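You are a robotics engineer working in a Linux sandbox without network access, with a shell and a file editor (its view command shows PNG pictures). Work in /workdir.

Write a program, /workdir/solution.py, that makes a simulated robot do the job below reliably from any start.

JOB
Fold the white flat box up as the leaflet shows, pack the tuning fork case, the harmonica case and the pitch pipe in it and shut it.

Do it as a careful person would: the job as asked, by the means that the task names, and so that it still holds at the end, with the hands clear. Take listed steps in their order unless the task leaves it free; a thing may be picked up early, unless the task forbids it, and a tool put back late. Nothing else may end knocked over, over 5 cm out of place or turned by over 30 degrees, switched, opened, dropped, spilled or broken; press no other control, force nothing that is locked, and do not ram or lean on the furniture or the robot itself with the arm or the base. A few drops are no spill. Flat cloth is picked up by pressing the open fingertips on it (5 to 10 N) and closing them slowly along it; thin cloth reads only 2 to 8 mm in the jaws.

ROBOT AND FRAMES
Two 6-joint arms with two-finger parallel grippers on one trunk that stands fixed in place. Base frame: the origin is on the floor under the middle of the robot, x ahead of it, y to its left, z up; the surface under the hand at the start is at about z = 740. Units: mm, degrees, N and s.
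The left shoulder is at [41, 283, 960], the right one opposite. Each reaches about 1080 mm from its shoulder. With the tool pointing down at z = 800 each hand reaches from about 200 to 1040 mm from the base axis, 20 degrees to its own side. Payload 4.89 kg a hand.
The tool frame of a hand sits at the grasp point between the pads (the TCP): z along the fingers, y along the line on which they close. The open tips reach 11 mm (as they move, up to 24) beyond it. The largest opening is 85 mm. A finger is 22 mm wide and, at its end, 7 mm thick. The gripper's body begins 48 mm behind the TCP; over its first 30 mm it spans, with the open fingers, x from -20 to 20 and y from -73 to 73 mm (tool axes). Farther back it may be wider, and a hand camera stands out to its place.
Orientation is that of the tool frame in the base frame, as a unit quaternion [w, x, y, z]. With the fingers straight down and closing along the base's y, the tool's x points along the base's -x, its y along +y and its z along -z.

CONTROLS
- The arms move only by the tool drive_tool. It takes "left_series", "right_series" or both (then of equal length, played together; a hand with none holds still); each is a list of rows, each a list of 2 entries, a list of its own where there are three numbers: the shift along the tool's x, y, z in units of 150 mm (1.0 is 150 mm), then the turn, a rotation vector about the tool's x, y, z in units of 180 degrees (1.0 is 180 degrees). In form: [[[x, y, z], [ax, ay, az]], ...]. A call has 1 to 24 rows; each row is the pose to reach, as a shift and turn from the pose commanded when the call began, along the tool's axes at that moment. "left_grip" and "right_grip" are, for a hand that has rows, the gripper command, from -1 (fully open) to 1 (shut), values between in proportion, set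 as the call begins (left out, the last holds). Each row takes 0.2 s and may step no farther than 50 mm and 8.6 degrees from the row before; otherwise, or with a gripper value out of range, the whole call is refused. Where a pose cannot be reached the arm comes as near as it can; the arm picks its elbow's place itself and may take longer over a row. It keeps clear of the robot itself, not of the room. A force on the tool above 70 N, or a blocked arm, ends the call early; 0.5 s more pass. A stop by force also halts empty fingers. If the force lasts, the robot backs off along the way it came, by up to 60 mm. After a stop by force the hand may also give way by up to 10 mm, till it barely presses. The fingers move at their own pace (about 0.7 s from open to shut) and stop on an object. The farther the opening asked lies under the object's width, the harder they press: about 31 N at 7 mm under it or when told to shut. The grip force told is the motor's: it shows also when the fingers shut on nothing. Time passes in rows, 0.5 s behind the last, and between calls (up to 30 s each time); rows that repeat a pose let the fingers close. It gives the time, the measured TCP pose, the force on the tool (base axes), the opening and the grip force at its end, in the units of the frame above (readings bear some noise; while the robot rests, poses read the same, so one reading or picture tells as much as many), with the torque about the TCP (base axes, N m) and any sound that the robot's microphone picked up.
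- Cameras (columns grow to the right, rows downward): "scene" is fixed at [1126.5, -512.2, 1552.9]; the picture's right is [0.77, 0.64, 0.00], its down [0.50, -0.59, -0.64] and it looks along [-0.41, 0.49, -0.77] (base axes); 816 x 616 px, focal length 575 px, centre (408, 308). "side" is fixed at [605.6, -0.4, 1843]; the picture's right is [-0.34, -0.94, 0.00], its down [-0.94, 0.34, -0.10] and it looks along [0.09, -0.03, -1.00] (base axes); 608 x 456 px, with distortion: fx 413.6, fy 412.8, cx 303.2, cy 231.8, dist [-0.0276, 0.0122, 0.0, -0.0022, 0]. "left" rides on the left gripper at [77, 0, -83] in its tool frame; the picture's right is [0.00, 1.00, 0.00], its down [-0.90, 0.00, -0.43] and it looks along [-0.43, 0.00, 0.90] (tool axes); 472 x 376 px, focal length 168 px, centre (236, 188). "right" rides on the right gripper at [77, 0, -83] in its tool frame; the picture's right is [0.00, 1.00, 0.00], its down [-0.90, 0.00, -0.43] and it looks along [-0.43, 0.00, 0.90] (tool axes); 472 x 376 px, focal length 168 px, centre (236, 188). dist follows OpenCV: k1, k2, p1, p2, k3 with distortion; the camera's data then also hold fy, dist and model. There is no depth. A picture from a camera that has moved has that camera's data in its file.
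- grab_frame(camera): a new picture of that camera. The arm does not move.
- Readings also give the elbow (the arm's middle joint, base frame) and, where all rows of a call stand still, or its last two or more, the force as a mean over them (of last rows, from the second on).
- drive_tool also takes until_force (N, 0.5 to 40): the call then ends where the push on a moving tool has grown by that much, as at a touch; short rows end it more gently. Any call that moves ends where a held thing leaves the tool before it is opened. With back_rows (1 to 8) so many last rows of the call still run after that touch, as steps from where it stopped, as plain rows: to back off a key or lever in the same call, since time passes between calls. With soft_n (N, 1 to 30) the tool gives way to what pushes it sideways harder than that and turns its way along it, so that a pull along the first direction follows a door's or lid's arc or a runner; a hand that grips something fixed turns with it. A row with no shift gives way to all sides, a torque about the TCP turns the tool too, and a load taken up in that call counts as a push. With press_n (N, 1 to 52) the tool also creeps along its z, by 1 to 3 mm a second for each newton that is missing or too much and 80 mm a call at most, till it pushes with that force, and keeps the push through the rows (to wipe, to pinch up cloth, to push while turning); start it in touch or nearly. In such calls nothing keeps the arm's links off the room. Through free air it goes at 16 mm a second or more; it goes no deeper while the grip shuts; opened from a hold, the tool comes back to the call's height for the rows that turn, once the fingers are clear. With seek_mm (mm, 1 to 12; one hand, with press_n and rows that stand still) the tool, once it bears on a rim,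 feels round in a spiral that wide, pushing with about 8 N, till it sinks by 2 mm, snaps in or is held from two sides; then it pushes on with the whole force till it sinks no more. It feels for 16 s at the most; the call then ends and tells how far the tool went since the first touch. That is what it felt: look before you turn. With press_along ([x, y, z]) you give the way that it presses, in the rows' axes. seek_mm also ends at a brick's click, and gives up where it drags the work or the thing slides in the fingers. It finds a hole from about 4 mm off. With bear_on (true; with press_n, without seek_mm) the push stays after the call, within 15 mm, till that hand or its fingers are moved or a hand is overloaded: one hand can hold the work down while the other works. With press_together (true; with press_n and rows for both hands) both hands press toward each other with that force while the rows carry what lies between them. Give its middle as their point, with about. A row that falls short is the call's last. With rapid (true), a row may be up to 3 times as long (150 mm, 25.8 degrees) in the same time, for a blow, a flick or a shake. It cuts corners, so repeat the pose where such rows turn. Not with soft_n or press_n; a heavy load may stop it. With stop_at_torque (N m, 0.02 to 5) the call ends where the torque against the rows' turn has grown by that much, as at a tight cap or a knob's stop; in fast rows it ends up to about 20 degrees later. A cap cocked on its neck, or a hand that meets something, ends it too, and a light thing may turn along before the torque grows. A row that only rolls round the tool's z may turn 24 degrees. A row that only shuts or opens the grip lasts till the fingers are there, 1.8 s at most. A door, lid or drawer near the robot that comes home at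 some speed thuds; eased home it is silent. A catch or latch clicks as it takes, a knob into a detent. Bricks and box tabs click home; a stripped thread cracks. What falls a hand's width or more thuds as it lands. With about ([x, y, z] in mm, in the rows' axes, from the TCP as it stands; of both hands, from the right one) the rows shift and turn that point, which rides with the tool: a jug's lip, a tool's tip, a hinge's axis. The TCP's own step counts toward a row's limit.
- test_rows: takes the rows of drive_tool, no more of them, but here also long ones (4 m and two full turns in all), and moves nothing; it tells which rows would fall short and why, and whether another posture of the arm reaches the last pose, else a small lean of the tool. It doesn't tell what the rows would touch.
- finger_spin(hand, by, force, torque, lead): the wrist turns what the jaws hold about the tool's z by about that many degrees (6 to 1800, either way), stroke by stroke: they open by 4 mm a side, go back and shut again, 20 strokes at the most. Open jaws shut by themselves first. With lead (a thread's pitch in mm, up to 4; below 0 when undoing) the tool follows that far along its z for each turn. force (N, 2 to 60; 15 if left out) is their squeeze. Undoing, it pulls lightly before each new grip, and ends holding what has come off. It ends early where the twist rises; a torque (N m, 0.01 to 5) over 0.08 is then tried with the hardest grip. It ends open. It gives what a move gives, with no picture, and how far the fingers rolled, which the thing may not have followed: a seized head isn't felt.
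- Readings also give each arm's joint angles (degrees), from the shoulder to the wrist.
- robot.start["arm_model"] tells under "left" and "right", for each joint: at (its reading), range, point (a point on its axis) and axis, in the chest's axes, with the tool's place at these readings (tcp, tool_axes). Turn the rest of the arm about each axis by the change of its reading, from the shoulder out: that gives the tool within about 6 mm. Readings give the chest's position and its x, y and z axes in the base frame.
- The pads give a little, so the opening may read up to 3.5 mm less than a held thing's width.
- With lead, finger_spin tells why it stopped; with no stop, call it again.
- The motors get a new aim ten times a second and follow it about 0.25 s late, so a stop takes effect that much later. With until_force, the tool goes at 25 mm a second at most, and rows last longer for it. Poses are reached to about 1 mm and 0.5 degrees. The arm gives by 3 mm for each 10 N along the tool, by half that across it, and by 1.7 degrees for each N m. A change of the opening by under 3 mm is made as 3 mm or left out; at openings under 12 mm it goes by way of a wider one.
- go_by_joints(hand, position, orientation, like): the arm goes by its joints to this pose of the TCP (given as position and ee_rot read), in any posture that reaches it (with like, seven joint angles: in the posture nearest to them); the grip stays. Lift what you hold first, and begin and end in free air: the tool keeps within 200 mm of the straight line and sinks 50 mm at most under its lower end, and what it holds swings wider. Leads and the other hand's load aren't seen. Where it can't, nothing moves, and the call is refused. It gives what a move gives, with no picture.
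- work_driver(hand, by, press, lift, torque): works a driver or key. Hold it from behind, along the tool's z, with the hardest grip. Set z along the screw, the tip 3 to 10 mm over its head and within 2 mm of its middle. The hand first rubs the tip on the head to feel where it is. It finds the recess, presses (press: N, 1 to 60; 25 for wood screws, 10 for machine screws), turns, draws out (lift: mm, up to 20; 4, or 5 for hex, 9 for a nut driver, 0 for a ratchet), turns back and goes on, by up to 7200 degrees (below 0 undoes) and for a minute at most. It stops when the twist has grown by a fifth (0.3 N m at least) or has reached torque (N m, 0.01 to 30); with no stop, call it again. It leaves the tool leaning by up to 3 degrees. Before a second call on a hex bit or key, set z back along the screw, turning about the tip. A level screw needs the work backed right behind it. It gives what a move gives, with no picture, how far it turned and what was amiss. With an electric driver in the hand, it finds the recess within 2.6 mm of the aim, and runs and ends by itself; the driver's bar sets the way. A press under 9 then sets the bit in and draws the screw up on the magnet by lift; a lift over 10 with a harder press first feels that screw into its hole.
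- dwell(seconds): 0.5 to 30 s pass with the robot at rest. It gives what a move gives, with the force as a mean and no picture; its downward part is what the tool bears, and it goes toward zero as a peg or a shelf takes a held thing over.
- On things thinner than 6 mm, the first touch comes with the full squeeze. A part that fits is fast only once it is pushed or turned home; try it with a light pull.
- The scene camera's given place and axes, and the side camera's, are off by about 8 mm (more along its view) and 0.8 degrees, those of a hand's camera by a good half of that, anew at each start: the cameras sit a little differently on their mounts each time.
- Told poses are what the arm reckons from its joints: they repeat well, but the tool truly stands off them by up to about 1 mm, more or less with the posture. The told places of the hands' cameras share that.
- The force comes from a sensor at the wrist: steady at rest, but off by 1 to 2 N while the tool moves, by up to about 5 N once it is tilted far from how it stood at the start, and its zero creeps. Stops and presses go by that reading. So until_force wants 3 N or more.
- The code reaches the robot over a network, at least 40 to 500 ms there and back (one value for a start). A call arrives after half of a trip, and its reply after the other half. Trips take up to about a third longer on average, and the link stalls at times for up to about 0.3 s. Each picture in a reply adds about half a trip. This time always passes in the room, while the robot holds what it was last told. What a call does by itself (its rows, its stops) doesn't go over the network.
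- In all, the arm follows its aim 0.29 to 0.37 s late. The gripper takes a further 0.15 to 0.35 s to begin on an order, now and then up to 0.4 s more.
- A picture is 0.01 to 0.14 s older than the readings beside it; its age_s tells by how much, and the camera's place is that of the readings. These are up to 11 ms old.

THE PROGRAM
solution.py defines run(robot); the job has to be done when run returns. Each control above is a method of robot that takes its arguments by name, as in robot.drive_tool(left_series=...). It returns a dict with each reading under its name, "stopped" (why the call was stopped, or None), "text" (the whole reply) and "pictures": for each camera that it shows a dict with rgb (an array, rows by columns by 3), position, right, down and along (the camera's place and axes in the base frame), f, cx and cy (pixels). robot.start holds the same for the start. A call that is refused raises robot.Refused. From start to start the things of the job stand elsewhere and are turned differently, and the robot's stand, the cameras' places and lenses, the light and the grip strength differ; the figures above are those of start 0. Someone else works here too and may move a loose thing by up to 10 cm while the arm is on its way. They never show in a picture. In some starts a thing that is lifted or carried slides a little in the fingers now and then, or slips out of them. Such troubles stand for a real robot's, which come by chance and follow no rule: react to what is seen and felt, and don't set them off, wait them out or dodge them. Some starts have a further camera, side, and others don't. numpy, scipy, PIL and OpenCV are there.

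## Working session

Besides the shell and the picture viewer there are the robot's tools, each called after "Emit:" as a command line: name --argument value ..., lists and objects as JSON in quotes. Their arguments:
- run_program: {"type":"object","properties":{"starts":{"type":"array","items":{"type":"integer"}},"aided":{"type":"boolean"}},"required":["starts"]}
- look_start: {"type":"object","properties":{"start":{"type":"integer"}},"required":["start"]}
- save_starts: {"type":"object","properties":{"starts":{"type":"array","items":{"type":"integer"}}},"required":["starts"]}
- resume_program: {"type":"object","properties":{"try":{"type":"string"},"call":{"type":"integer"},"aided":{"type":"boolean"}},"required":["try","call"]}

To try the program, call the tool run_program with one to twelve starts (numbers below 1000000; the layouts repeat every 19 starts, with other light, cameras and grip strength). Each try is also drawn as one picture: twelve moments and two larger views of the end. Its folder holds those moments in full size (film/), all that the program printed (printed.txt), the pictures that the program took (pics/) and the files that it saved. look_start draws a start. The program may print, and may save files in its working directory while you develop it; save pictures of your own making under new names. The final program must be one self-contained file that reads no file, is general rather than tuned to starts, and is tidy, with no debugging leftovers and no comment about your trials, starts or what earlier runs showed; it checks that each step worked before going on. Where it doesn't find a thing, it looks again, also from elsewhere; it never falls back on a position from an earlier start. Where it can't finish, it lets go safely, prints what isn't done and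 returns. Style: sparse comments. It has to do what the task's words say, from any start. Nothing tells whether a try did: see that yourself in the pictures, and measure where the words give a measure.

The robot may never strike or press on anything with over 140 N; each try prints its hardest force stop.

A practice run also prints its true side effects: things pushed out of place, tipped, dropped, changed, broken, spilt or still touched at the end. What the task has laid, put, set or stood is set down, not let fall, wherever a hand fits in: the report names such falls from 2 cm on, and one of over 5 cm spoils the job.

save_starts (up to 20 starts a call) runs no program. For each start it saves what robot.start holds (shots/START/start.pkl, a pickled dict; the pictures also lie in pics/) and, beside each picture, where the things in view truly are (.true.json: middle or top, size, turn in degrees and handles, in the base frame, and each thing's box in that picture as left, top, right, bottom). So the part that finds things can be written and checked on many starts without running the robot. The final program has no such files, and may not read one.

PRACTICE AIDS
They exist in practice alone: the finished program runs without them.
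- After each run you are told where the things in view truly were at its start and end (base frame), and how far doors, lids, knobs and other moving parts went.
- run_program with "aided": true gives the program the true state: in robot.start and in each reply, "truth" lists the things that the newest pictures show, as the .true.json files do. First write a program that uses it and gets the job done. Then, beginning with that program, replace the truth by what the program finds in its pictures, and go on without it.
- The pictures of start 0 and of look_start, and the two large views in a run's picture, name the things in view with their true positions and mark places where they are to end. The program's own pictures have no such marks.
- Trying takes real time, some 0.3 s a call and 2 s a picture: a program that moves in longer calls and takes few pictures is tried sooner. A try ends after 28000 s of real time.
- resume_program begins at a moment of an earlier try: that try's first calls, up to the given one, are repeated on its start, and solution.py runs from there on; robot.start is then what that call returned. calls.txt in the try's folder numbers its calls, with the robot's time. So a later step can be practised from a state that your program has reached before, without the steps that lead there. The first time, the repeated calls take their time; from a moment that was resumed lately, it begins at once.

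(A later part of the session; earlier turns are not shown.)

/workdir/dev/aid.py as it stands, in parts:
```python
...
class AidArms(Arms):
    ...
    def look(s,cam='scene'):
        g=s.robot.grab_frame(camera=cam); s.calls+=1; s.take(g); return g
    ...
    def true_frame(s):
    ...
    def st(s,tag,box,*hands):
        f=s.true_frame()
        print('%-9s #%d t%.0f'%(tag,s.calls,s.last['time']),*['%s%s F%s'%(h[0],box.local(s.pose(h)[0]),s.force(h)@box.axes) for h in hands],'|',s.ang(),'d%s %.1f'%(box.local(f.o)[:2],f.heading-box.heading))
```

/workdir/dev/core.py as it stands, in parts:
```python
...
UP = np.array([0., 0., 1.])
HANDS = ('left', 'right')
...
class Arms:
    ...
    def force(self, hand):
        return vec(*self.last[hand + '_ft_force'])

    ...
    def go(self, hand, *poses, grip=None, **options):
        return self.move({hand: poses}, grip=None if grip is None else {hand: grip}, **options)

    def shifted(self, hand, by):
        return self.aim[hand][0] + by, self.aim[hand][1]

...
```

Emit:
resume_program --try "023_start2" --call 139 --aided true

```text
start 2: the program ran to its end; ended at 378 s after 26 calls; force stops 0; side effects: music carton lid is still touched; picture: runs/024_start2/film.png
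truly, at the start (base frame, mm): white flat box middle [616.0, 74.0, 741.0], turned 179.0 degrees; tuning fork case middle [705.0, 345.0, 750.0], turned 167.0 degrees; white flat box inside top [616.0, 72.0, 743.0], turned 179.0 degrees; harmonica case middle [853.0, -453.0, 752.0], turned 176.0 degrees; pitch pipe middle [597.0, -407.0, 749.0], turned 2.0 degrees; white flat box lid flap middle [611.0, -229.0, 741.0], turned to 0.0 degrees (shut 90.0, open 0.0); white flat box lid middle [613.0, -133.0, 741.0], turned to 0.0 degrees (shut 90.0, open 0.0); white flat box left lid wing middle [723.0, -138.0, 741.0], turned to 0.0 degrees (shut 90.0, open 0.0); white flat box inner wall middle [618.0, 234.0, 741.0], turned to 0.0 degrees (shut 90.0, open 0.0); white flat box wall top middle [618.0, 207.0, 741.0], turned to -0.0 degrees (shut 90.0, open 0.0); white flat box right lid wing middle [502.0, -134.0, 741.0], turned to 0.0 degrees (shut 90.0, open 0.0); white flat box front wall middle [618.0, 179.0, 741.0], turned to -0.0 degrees (shut 90.0, open 0.0); white flat box left front ear middle [738.0, 179.0, 741.0], turned to -0.0 degrees (shut 90.0, open 0.0); white flat box back wall middle [614.0, -32.0, 741.0], turned to -0.0 degrees (shut 90.0, open 0.0); white flat box left back ear middle [735.0, -34.0, 741.0], turned to 0.0 degrees (shut 90.0, open 0.0); white flat box right front ear middle [497.0, 183.0, 741.0], turned to -0.0 degrees (shut 90.0, open 0.0)
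truly, at the end (base frame, mm): white flat box middle [554.0, -25.0, 741.0], turned 176.0 degrees; tuning fork case middle [706.0, 344.0, 750.0], turned 167.0 degrees; white flat box inside top [554.0, -26.0, 743.0], turned 176.0 degrees; harmonica case middle [526.0, 2.0, 755.0], turned 176.0 degrees; pitch pipe middle [609.0, -32.0, 752.0], turned 23.0 degrees; white flat box lid flap middle [559.0, 36.0, 835.0], turned to 90.5 degrees (shut 90.0, open 0.0); white flat box lid middle [553.0, -41.0, 821.0], turned to 70.8 degrees (shut 90.0, open 0.0); white flat box wall top middle [560.0, 54.0, 790.0], turned to 87.7 degrees (shut 90.0, open 0.0); white flat box front wall middle [561.0, 57.0, 766.0], turned to 89.4 degrees (shut 90.0, open 0.0); white flat box inner wall middle [560.0, 50.0, 766.0], turned to 91.4 degrees (shut 90.0, open 0.0); white flat box left front ear middle [627.0, 48.0, 766.0], turned to 89.6 degrees (shut 90.0, open 0.0); white flat box right front ear middle [493.0, 58.0, 766.0], turned to 89.6 degrees (shut 90.0, open 0.0); white flat box left lid wing middle [645.0, -38.0, 806.0], turned to 90.3 degrees (shut 90.0, open 0.0); white flat box right lid wing middle [462.0, -24.0, 806.0], turned to 89.7 degrees (shut 90.0, open 0.0); white flat box left side middle [651.0, -32.0, 766.0], turned to 89.8 degrees (shut 90.0, open 0.0); white flat box right side middle [458.0, -17.0, 766.0], turned to 89.8 degrees (shut 90.0, open 0.0)
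truly, parts that move: white flat box lid flap turns from 90 (shut) to 0 (open) degrees: 0 at the start, 0 to 172 on the way, 90.5 at the end; white flat box lid turns from 90 (shut) to 0 (open) degrees: 0 at the start, -1 to 92 on the way, 70.8 at the end; white flat box left lid wing turns from 90 (shut) to 0 (open) degrees: 0 at the start, 0 to 172 on the way, 90.3 at the end; white flat box inner wall turns from 90 (shut) to 0 (open) degrees: 0 at the start, -0.2 to 108.8 on the way, 91.4 at the end; white flat box wall top turns from 90 (shut) to 0 (open) degrees: -0 at the start, -0.3 to 98.4 on the way, 87.7 at the end; white flat box right lid wing turns from 90 (shut) to 0 (open) degrees: 0 at the start, 0 to 172 on the way, 89.7 at the end; white flat box front wall turns from 90 (shut) to 0 (open) degrees: -0 at the start, -0 to 90.8 on the way, 89.4 at the end; white flat box left front ear turns from 90 (shut) to 0 (open) degrees: -0 at the start, -44.4 to 116.9 on the way, 89.6 at the end
== turn_lid 0
80        #3 t347 l[ -0.1 -78.7  42. ] F[-0.4 -0.7 -0.6] r[  2.1 117.3 192.7] F[-0.1  1.5  0.7] | lbe~92 llw=90 lid=10 lf=71 rbe~92 rlw=90 d[0. 0.] 0.0
18        #5 t349 l[ -0.1 -78.9  42. ] F[-0.6 -1.1 -0.7] r[ -0.6  63.6 191.5] F[-0.   2.2  0.9] | lbe~92 llw=90 lid=17 lf=71 rbe~92 rlw=90 d[0. 0.] 0.0
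== shut 8
73        #10 t359 l[  -0.1 -109.7   42.9] F[1.  0.3 1.2] r[  0.2 -24.9 111.7] F[-0.4  0.5  1.9] | bw~91 lbe~92 llw=90 lid=72 lf=72 rbe~92 rlw=90 d[-1.2 -2.9] 0.0
pushed    #14 t364 l[ -0.2 -90.3  74.5] F[ 1.8 -1.2  1. ] r[  0.2 -24.6 111.6] F[-0.8  1.2  1.4] | bw~91 lbe~92 llw=90 lid=72 lf=111 rbe~92 rlw=90 d[-1.2 -2.9] 0.0
79        #17 t366 l[ -0.6 -92.6  72.3] F[ 1.2 -1.   0.1] r[ -0.5 -28.1 100.7] F[0.4 3.1 3.7] | bw~91 lbe~92 llw=90 lid=77 lf=113 rbe~92 rlw=90 d[-1.2 -2.9] 0.0
in        #19 t368 l[   0.1 -144.5   81.3] F[1.2 0.6 1.2] r[ -0.4 -27.8  99.9] F[-0.1  1.5  2.2] | bw~91 lbe~92 llw=90 lid=78 lf=97 rbe~92 rlw=90 d[-1.2 -2.9] 0.0
88        #21 t371 r[ -0.2 -30.4  82. ] F[0.2 0.8 0.7] | bw~91 lbe~92 llw=90 lid=87 lf=93 rbe~92 rlw=90 d[-1.2 -2.9] 0.0
home      #22 t373 r[ -0.2 -30.5  72.6] F[-0.3  0.2  3.3] | bw~91 lbe~92 llw=90 lid=92 lf=90 rbe~92 rlw=90 d[-1.2 -2.9] 0.0
free      #26 t376 r[ -0.6 -30.1 130.8] F[0.2 0.8 0.1] | bw~91 lbe~92 llw=90 lid=71 lf=90 rbe~92 rlw=90 d[-1.2 -2.9] 0.0
```

```bash
cd /workdir; ls runs/024_start2/pics | grep png; python3 - <<'E'
import cv2,numpy as np,glob
fs=sorted(glob.glob('runs/024_start2/pics/*_left.png'))[-5:]
ims=[cv2.resize(cv2.imread(f)[40:340,60:420],None,fx=1.6,fy=1.6,interpolation=cv2.INTER_CUBIC) for f in fs]
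fs=sorted(glob.glob('runs/024_start2/pics/*_scene.png'))[-4:]
ims+=[cv2.resize(cv2.imread(f)[220:420,300:540],(576,480),interpolation=cv2.INTER_CUBIC) for f in fs]
cv2.imwrite('dev/m1.png',np.vstack([np.hstack(ims[i:i+3]) for i in (0,3,6)]))
E
```

```text
179_scene.png
181_scene.png
186_scene.png
188_left.png
190_left.png
191_scene.png
193_left.png
195_left.png
196_scene.png
199_scene.png
201_scene.png
202_left.png
```

View /workdir/dev/m1.png

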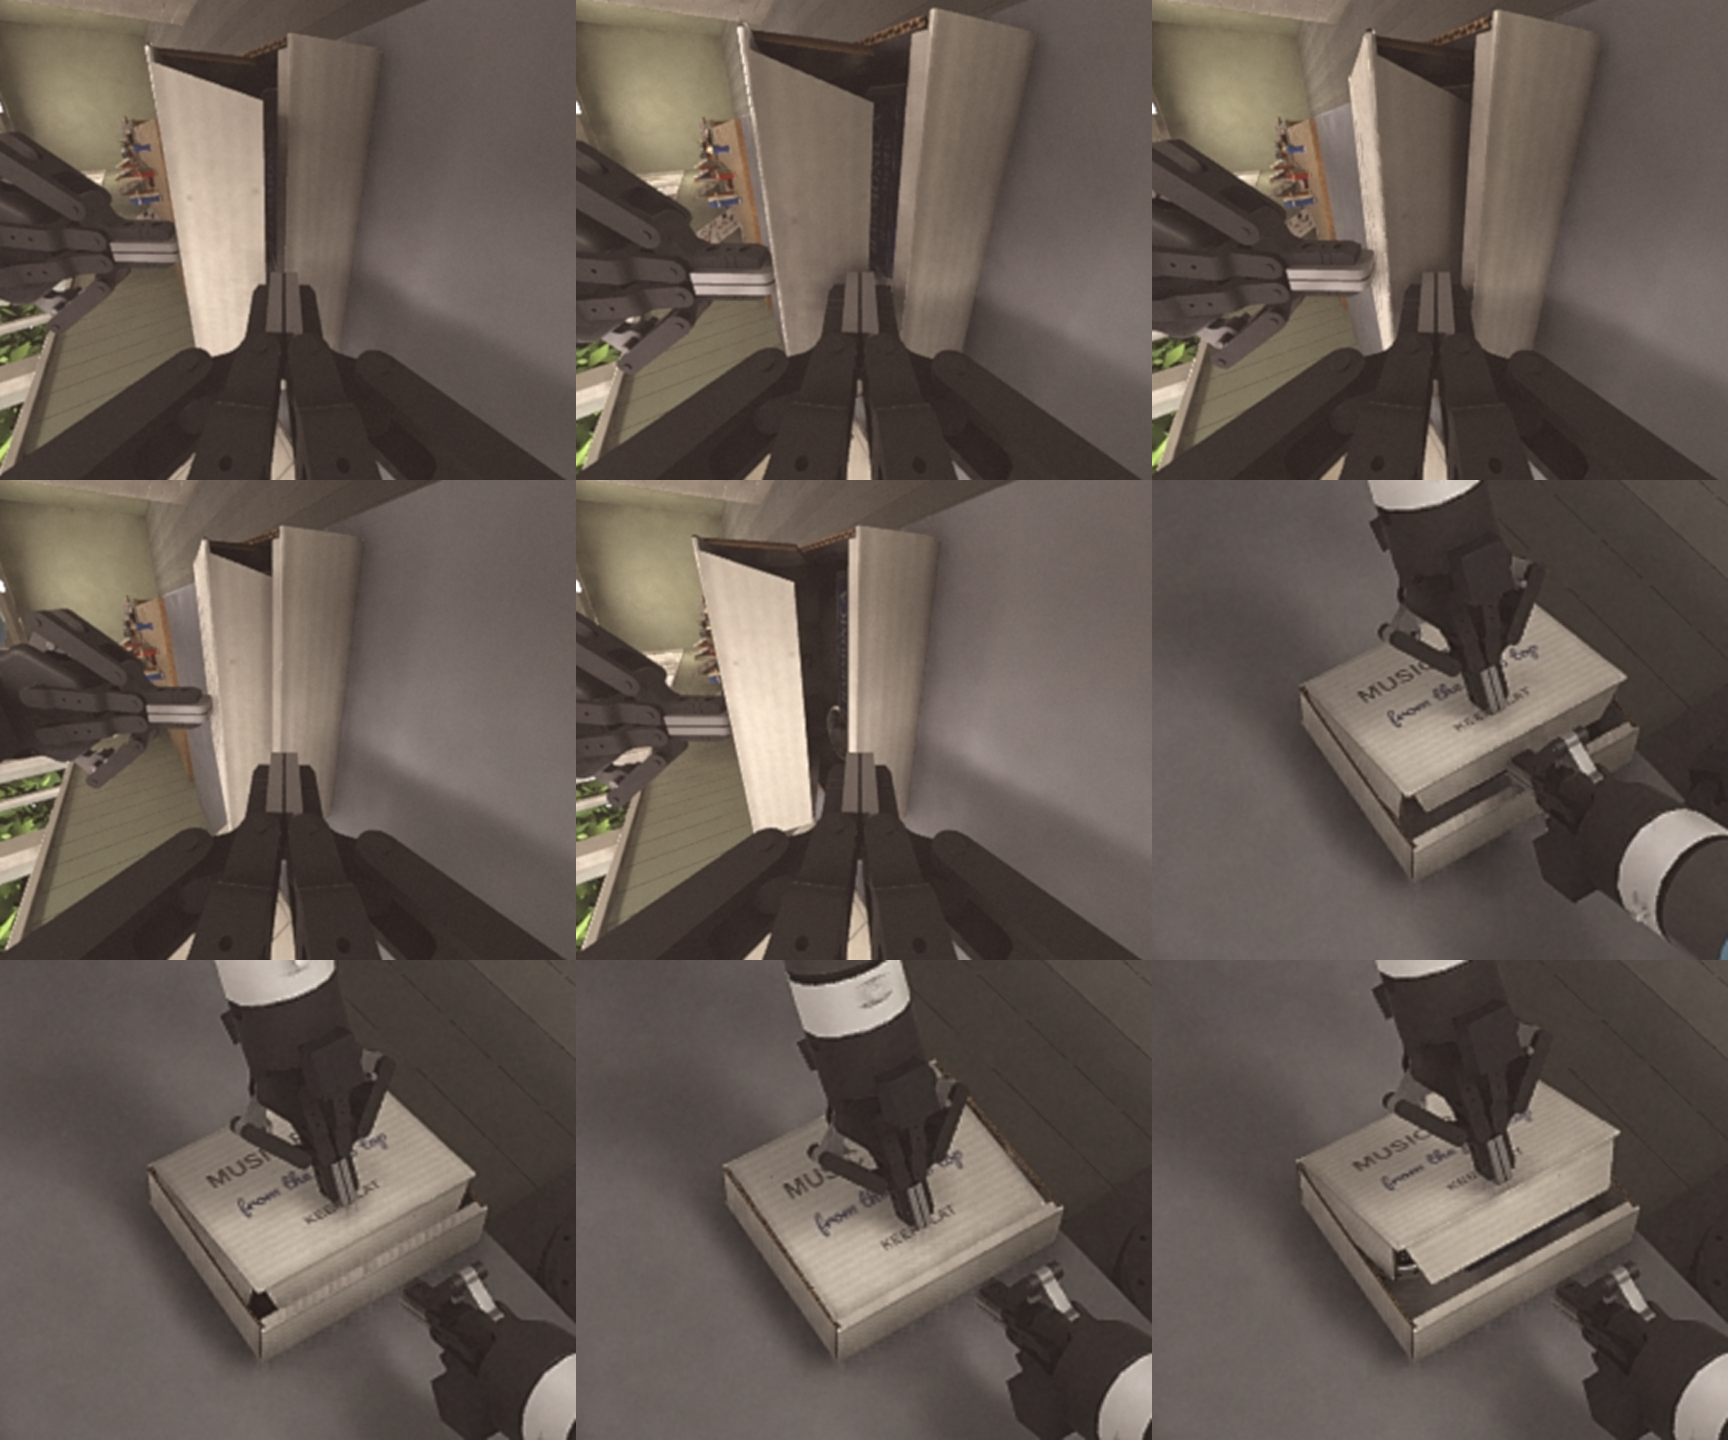

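```bash
cd /workdir; tail -12 runs/024_start2/calls.txt; python3 - <<'E'
import cv2
im=cv2.imread('start0/pics/000_scene.png')
E
cat dev/core.py dev/aid.py > solution.py; cat >> solution.py <<'E'
def run(robot):
    a=AidArms(robot); a.unsure=set(HANDS); a.look('scene'); b=a.true_frame(); L='right'; F='left'
    a.show=('lid','back wall','lid flap','left lid wing','right lid wing','left back ear','right back ear')
    a.look('side'); a.look(L); a.st('start',b,L)
    for f in (8,18,30):
        a.go(L,a.shifted(L,-UP*14),step=1,until_force=f-a.force(L)[2]); a.look('scene'); a.st('p%d'%f,b,L); print(a.last['text'].split('\n')[-1][:100])
    a.go(L,*[a.aim[L]]*15); a.st('held',b,L)
    for k in range(4):
        a.go(L,a.shifted(L,UP*8),step=2); a.look('scene'); a.st('up',b,L)
    a.go(L,a.shifted(L,UP*120),step=10); a.look('scene'); a.look(L); a.look('side'); a.st('free',b,L)
E
```

```text
154 364.6 s grab_frame
155 366.5 s drive_tool
156 366.9 s grab_frame
157 368.4 s drive_tool
158 368.6 s grab_frame
159 369.1 s grab_frame
160 371.2 s drive_tool
161 373.4 s drive_tool
162 373.8 s grab_frame
163 376.5 s drive_tool
164 376.8 s grab_frame
165 377.3 s grab_frame
```

Emit:
resume_program --try "024_start2" --call 161 --aided true

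```text
start 2: the program ran to its end; ended at 402 s after 22 calls; force stops 0; side effects: none; picture: runs/025_start2/film.png
truly, at the start (base frame, mm): white flat box middle [616.0, 74.0, 741.0], turned 179.0 degrees; tuning fork case middle [705.0, 345.0, 750.0], turned 167.0 degrees; white flat box inside top [616.0, 72.0, 743.0], turned 179.0 degrees; harmonica case middle [853.0, -453.0, 752.0], turned 176.0 degrees; pitch pipe middle [597.0, -407.0, 749.0], turned 2.0 degrees; white flat box lid flap middle [611.0, -229.0, 741.0], turned to 0.0 degrees (shut 90.0, open 0.0); white flat box lid middle [613.0, -133.0, 741.0], turned to 0.0 degrees (shut 90.0, open 0.0); white flat box left lid wing middle [723.0, -138.0, 741.0], turned to 0.0 degrees (shut 90.0, open 0.0); white flat box inner wall middle [618.0, 234.0, 741.0], turned to 0.0 degrees (shut 90.0, open 0.0); white flat box wall top middle [618.0, 207.0, 741.0], turned to -0.0 degrees (shut 90.0, open 0.0); white flat box right lid wing middle [502.0, -134.0, 741.0], turned to 0.0 degrees (shut 90.0, open 0.0); white flat box front wall middle [618.0, 179.0, 741.0], turned to -0.0 degrees (shut 90.0, open 0.0); white flat box left front ear middle [738.0, 179.0, 741.0], turned to -0.0 degrees (shut 90.0, open 0.0); white flat box back wall middle [614.0, -32.0, 741.0], turned to -0.0 degrees (shut 90.0, open 0.0); white flat box left back ear middle [735.0, -34.0, 741.0], turned to 0.0 degrees (shut 90.0, open 0.0); white flat box right front ear middle [497.0, 183.0, 741.0], turned to -0.0 degrees (shut 90.0, open 0.0)
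truly, at the end (base frame, mm): white flat box middle [554.0, -25.0, 741.0], turned 176.0 degrees; tuning fork case middle [706.0, 344.0, 750.0], turned 167.0 degrees; white flat box inside top [554.0, -26.0, 743.0], turned 176.0 degrees; harmonica case middle [526.0, 2.0, 755.0], turned 176.0 degrees; pitch pipe middle [609.0, -32.0, 752.0], turned 23.0 degrees; white flat box wall top middle [560.0, 54.0, 790.0], turned to 87.7 degrees (shut 90.0, open 0.0); white flat box front wall middle [561.0, 57.0, 766.0], turned to 89.4 degrees (shut 90.0, open 0.0); white flat box inner wall middle [560.0, 50.0, 766.0], turned to 91.4 degrees (shut 90.0, open 0.0); white flat box lid flap middle [551.0, -75.0, 920.0], turned to 90.5 degrees (shut 90.0, open 0.0); white flat box right front ear middle [493.0, 58.0, 766.0], turned to 89.6 degrees (shut 90.0, open 0.0); white flat box lid middle [548.0, -115.0, 852.0], turned to 55.4 degrees (shut 90.0, open 0.0); white flat box left lid wing middle [641.0, -104.0, 850.0], turned to 90.2 degrees (shut 90.0, open 0.0); white flat box right lid wing middle [457.0, -90.0, 850.0], turned to 89.7 degrees (shut 90.0, open 0.0); white flat box left side middle [651.0, -32.0, 766.0], turned to 89.8 degrees (shut 90.0, open 0.0); white flat box right side middle [458.0, -17.0, 766.0], turned to 89.8 degrees (shut 90.0, open 0.0); white flat box left back ear middle [618.0, -109.0, 766.0], turned to 88.7 degrees (shut 90.0, open 0.0)
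truly, parts that move: white flat box lid flap turns from 90 (shut) to 0 (open) degrees: 0 at the start, 0 to 113.2 on the way, 90.5 at the end; white flat box lid turns from 90 (shut) to 0 (open) degrees: 0 at the start, -1 to 92.5 on the way, 55.4 at the end; white flat box left lid wing turns from 90 (shut) to 0 (open) degrees: 0 at the start, 0 to 90.4 on the way, 90.2 at the end; white flat box inner wall turns from 90 (shut) to 0 (open) degrees: 0 at the start, 0 to 92.5 on the way, 91.4 at the end; white flat box wall top turns from 90 (shut) to 0 (open) degrees: -0 at the start, -0 to 88.1 on the way, 87.7 at the end; white flat box right lid wing turns from 90 (shut) to 0 (open) degrees: 0 at the start, 0 to 89.7 on the way, 89.7 at the end; white flat box front wall turns from 90 (shut) to 0 (open) degrees: -0 at the start, -0 to 89.7 on the way, 89.4 at the end; white flat box left front ear turns from 90 (shut) to 0 (open) degrees: -0 at the start, -0 to -0 on the way, -0 at the end
start     #3 t373 r[  1.2 -27.5  72.6] F[-0.3  0.2  3.3] | bw=90 lbe=92 llw=90 lid=92 lf~90 rlw=90 d[0. 0.] 0.0
p8        #5 t376 r[  1.1 -27.3  72.6] F[0.3 0.6 1.8] | bw=90 lbe=92 llw=90 lid=92 lf~90 rlw=90 d[0. 0.] 0.0
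stopped in row 4 (right hand): the force on the tool changed by as much as was asked; the commanded 
p18       #7 t380 r[  1.1 -27.2  72.6] F[0.2 0.9 2.4] | bw=90 lbe=92 llw=90 lid=92 lf~90 rlw=90 d[0. 0.] 0.0
stopped in row 9 (right hand): the force on the tool changed by as much as was asked; the commanded 
p30       #9 t384 r[  1.2 -27.3  72.5] F[0.5 1.2 2.9] | bw=90 lbe=92 llw=90 lid=92 lf~90 rlw=90 d[0. 0.] 0.0
stopped in row 14 (right hand): the force on the tool changed by as much as was asked; the commanded
held      #10 t388 r[  1.4 -27.4  72.5] F[0.6 0.5 3.6] | bw=90 lbe=92 llw=90 lid=92 lf~90 rlw=90 d[0. 0.] 0.0
up        #12 t390 r[  0.8 -27.2  79.3] F[0.6 0.2 0.2] | bw=88 lbe~92 llw=90 lid=90 lf=89 rlw=90 d[0. 0.] 0.0
up        #14 t392 r[  1.3 -28.   87.3] F[ 0.   0.5 -0.4] | bw=87 lbe~92 llw=90 lid=88 lf=90 rlw=90 d[0. 0.] 0.0
up        #16 t394 r[  1.1 -27.5  95.3] F[0.4 0.8 0.2] | bw=87 lbe~92 llw=90 lid=84 lf=91 rlw=90 d[0. 0.] 0.0
up        #18 t397 r[  1.2 -27.7 103.2] F[ 0.   0.7 -0.2] | bw=86 lbe~92 llw=90 lid=81 lf=92 rlw=90 d[0. 0.] 0.0
free      #22 t400 r[  1.1 -27.7 223.8] F[0.1 0.8 0.4] | bw~86 lbe=89 llw=90 lid=55 lf=90 rlw=90 d[0. 0.] 0.0
```

```bash
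cd /workdir; for r in 023_start11 023_start15; do echo $r; grep -v "^==" runs/$r/printed.txt | cut -c1-200; done; nproc; free -g | head -2
```

```text
023_start11
dragged   #3 t8 r[  0.6 -44.3  27.6] F[ 7.9  0.3 15.4] l[ 19.5 235.6  27.4] F[ 3.4  2.2 14.2] |  d[12.   0.7] 2.1
rest0 4.8 #12 t29 r[-122.9  -25.7   57.7] F[ 0.5 -0.6 -0.5] | lbe=-38 lfe=-38 ls=83 d[ 4.7 -0.2] 0.4
rest0 2.5 #20 t48 r[122.  -24.8  51.6] F[-0.  -0.6 -0.2] | lbe=-38 lfe=-38 ls=83 rbe=-36 rfe=-36 rs=82 d[-1.8 -0.7] -0.4
w9.3      #33 t82 l[-94.1  44.   43.1] F[ 2.4 -0.4  0.7] | lbe=172 lfe=59 ls=89 rbe=-36 rfe=58 rs=82 d[0.  0.1] -0.0
w9.3      #38 t94 l[93.8 43.7 42.9] F[-2.5 -0.1  0.4] | lbe=92 lfe=59 ls=79 rbe=172 rfe=58 rs=90 d[0.3 0.1] -0.1
rest1 2.1 #52 t124 r[  -0.4 -164.4   83.9] F[-0.5  0.2 -0.6] | fw=36 iw=1 lfe=60 ls=68 rfe=59 rs=68 wt=19 d[1.7 0.6] -0.2
w3.1      #55 t132 r[  -0.2 -146.6   83.4] F[ 0.6 -0.6 -0.4] | fw=41 iw=1 lfe=64 ls=68 rfe=63 rs=68 wt=19 d[2.  0.5] -0.1
bend      #56 t134 r[  0.5 -88.8  74.1] F[-0.4  2.4  2.7] | fw=31 iw=20 lfe=68 ls=70 rfe=68 rs=69 wt=76 d[2. 0.] -0.1
back      #57 t136 r[   0.3 -121.6   88.1] F[-1.4  1.2  0. ] | fw=35 iw=9 lfe=60 ls=69 rfe=59 rs=68 wt=46 d[ 2.  -0.2] -0.1
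rest      #59 t139 r[   0.5 -122.2  133. ] F[-0.7  0.4  0.5] | fw=36 iw=7 lfe=60 ls=69 rfe=59 rs=68 wt=37 d[ 2.  -0.2] -0.1
-72 57    #61 t147 r[  0.2 -59.8  84.8] F[-0.2  0.6  8.5] | fw=84 iw=16 lfe=109 ls=78 rfe=111 rs=78 wt=68 d[ 2.  -0.2] -0.1
-50 49    #62 t149 r[  0.8 -39.9  76.3] F[ 0.2 -4.7  8.3] | fw=92 iw=16 lfe=114 ls=86 rfe=114 rs=86 wt=73 d[ 2.  -0.2] -0.1
-49 41    #63 t151 r[  0.5 -39.4  75.1] F[-2.7 -7.6 24.2] | fw=92 iw=18 lfe=114 ls=87 rfe=114 rs=87 wt=72 d[ 2.  -0.2] -0.1
-51 31    #64 t152 r[  0.2 -38.   72. ] F[-9.8 -4.8 41.2] | fw=92 iw=20 lfe=115 ls=89 rfe=115 rs=89 wt=75 d[ 2.  -0.2] -0.1
FAIL jam
023_start15
dragged   #3 t8 r[  0.9 -44.   27. ] F[ 7.5 -0.8 17.9] l[ 18.6 234.9  27.5] F[ 3.   2.4 13.4] |  d[20.2  0.3] 4.5
rest0 5.1 #12 t29 r[-123.9  -25.9   55.7] F[ 0.2  0.2 -0.1] | lbe=-37 lfe=-37 ls=82 d[ 5.3 -0.2] 0.4
rest0 3.2 #20 t49 r[122.1 -25.2  50.8] F[-0.4  0.1  0. ] | lbe=-37 lfe=-37 ls=82 rbe=-36 rfe=-36 rs=82 d[-2.2 -0.4] -0.4
w9.2      #33 t84 l[-94.2  43.2  43.9] F[1.9 1.7 0.3] | lbe=172 lfe=58 ls=89 rbe=-36 rfe=59 rs=82 d[-0.9  0.6] 0.2
w9.2      #38 t96 l[94.1 42.9 42.2] F[-4.6  1.6 -0.3] | lbe=93 lfe=58 ls=79 rbe=172 rfe=59 rs=89 d[0.1 0.4] 0.2
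rest0 1.0 #48 t120 r[   0.  -164.8   83.2] F[-0.6  0.4  0.7] | fw=4 iw=-2 lfe=58 ls=78 rfe=59 rs=78 wt=3 d[ 1.4 -0.5] -0.4
w0.0      #51 t128 r[   0.2 -146.5   84. ] F[-0.1 -0.4 -0.6] | fw=4 iw=-2 lfe=58 ls=78 rfe=59 rs=78 wt=3 d[ 1.7 -0.5] -0.3
bend      #52 t130 r[  0.3 -90.7  72.8] F[-0.8  2.1  1.3] | fw=4 iw=-2 lfe=58 ls=78 rfe=59 rs=78 wt=3 d[ 2.  -0.7] -0.6
back      #53 t132 r[   0.  -122.2   88.5] F[-0.6  0.1  0.6] | fw=4 iw=-2 lfe=58 ls=78 rfe=59 rs=78 wt=3 d[ 2.  -0.7] -0.6
rest      #55 t135 r[  -0.2 -121.9  134.3] F[-0.5  0.2  0.4] | fw=4 iw=-2 lfe=58 ls=78 rfe=59 rs=78 wt=3 d[ 2.  -0.7] -0.6
-72 57    #57 t143 r[ -0.1 -61.3  81. ] F[-0.3 -0.1  0.5] | fw=4 iw=-2 lfe=58 ls=78 rfe=59 rs=78 wt=3 d[ 2.  -0.8] -0.6
-50 49    #58 t146 r[  0.1 -39.   73.2] F[-0.7 -0.1  0.5] | fw=4 iw=-2 lfe=58 ls=78 rfe=59 rs=78 wt=3 d[ 2.  -0.8] -0.6
-49 41    #59 t147 r[ -0.  -38.2  65. ] F[-0.9 -0.1  0.7] | fw=4 iw=-2 lfe=58 ls=78 rfe=59 rs=78 wt=3 d[ 2.  -0.8] -0.6
-51 31    #60 t148 r[ -0.  -38.3  55.2] F[-0.4  0.1  0.5] | fw=4 iw=-2 lfe=58 ls=78 rfe=59 rs=78 wt=3 d[ 2.  -0.8] -0.6
tuck      #63 t155 r[ -0.6 -66.9  28.4] F[-0.4  0.2  0.4] | fw=4 iw=-2 lfe=58 ls=78 rfe=59 rs=78 wt=3 d[ 2.  -1.2] -0.6
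seat      #66 t161 r[ -0.1 -72.8  65.9] F[-0.4 -0.3  0.4] | fw=4 iw=-2 lfe=58 ls=78 rfe=59 rs=78 wt=3 d[ 2.3 -1.3] -0.9
free      #67 t163 r[ -0.2 -72.2 108.2] F[-0.1  0.1  0.4] | fw=4 iw=-2 lfe=58 ls=78 rfe=59 rs=78 wt=3 d[ 2.6 -1.3] -0.9
FAIL roll
2
               total        used        free      shared  buff/cache   available
Mem:               3           0           3           0           0           3
```

```bash
cd /workdir; python3 - <<'E'
import cv2,numpy as np,glob
fs=sorted(glob.glob('runs/023_start11/film/*.png'))
print(fs); print(cv2.imread(fs[0]).shape)
ims=[cv2.imread(f) for f in fs[1:]]
E
ls runs/023_start11/pics | grep png
```

```text
['runs/023_start11/film/00_0s.png', 'runs/023_start11/film/01_11s.png', 'runs/023_start11/film/02_26s.png', 'runs/023_start11/film/03_40s.png', 'runs/023_start11/film/04_54s.png', 'runs/023_start11/film/05_67s.png', 'runs/023_start11/film/06_88s.png', 'runs/023_start11/film/07_102s.png', 'runs/023_start11/film/08_115s.png', 'runs/023_start11/film/09_130s.png', 'runs/023_start11/film/10_147s.png', 'runs/023_start11/film/11_152s.png']
(400, 640, 3)
000_left.png
000_right.png
000_scene.png
000_side.png
086_scene.png
```

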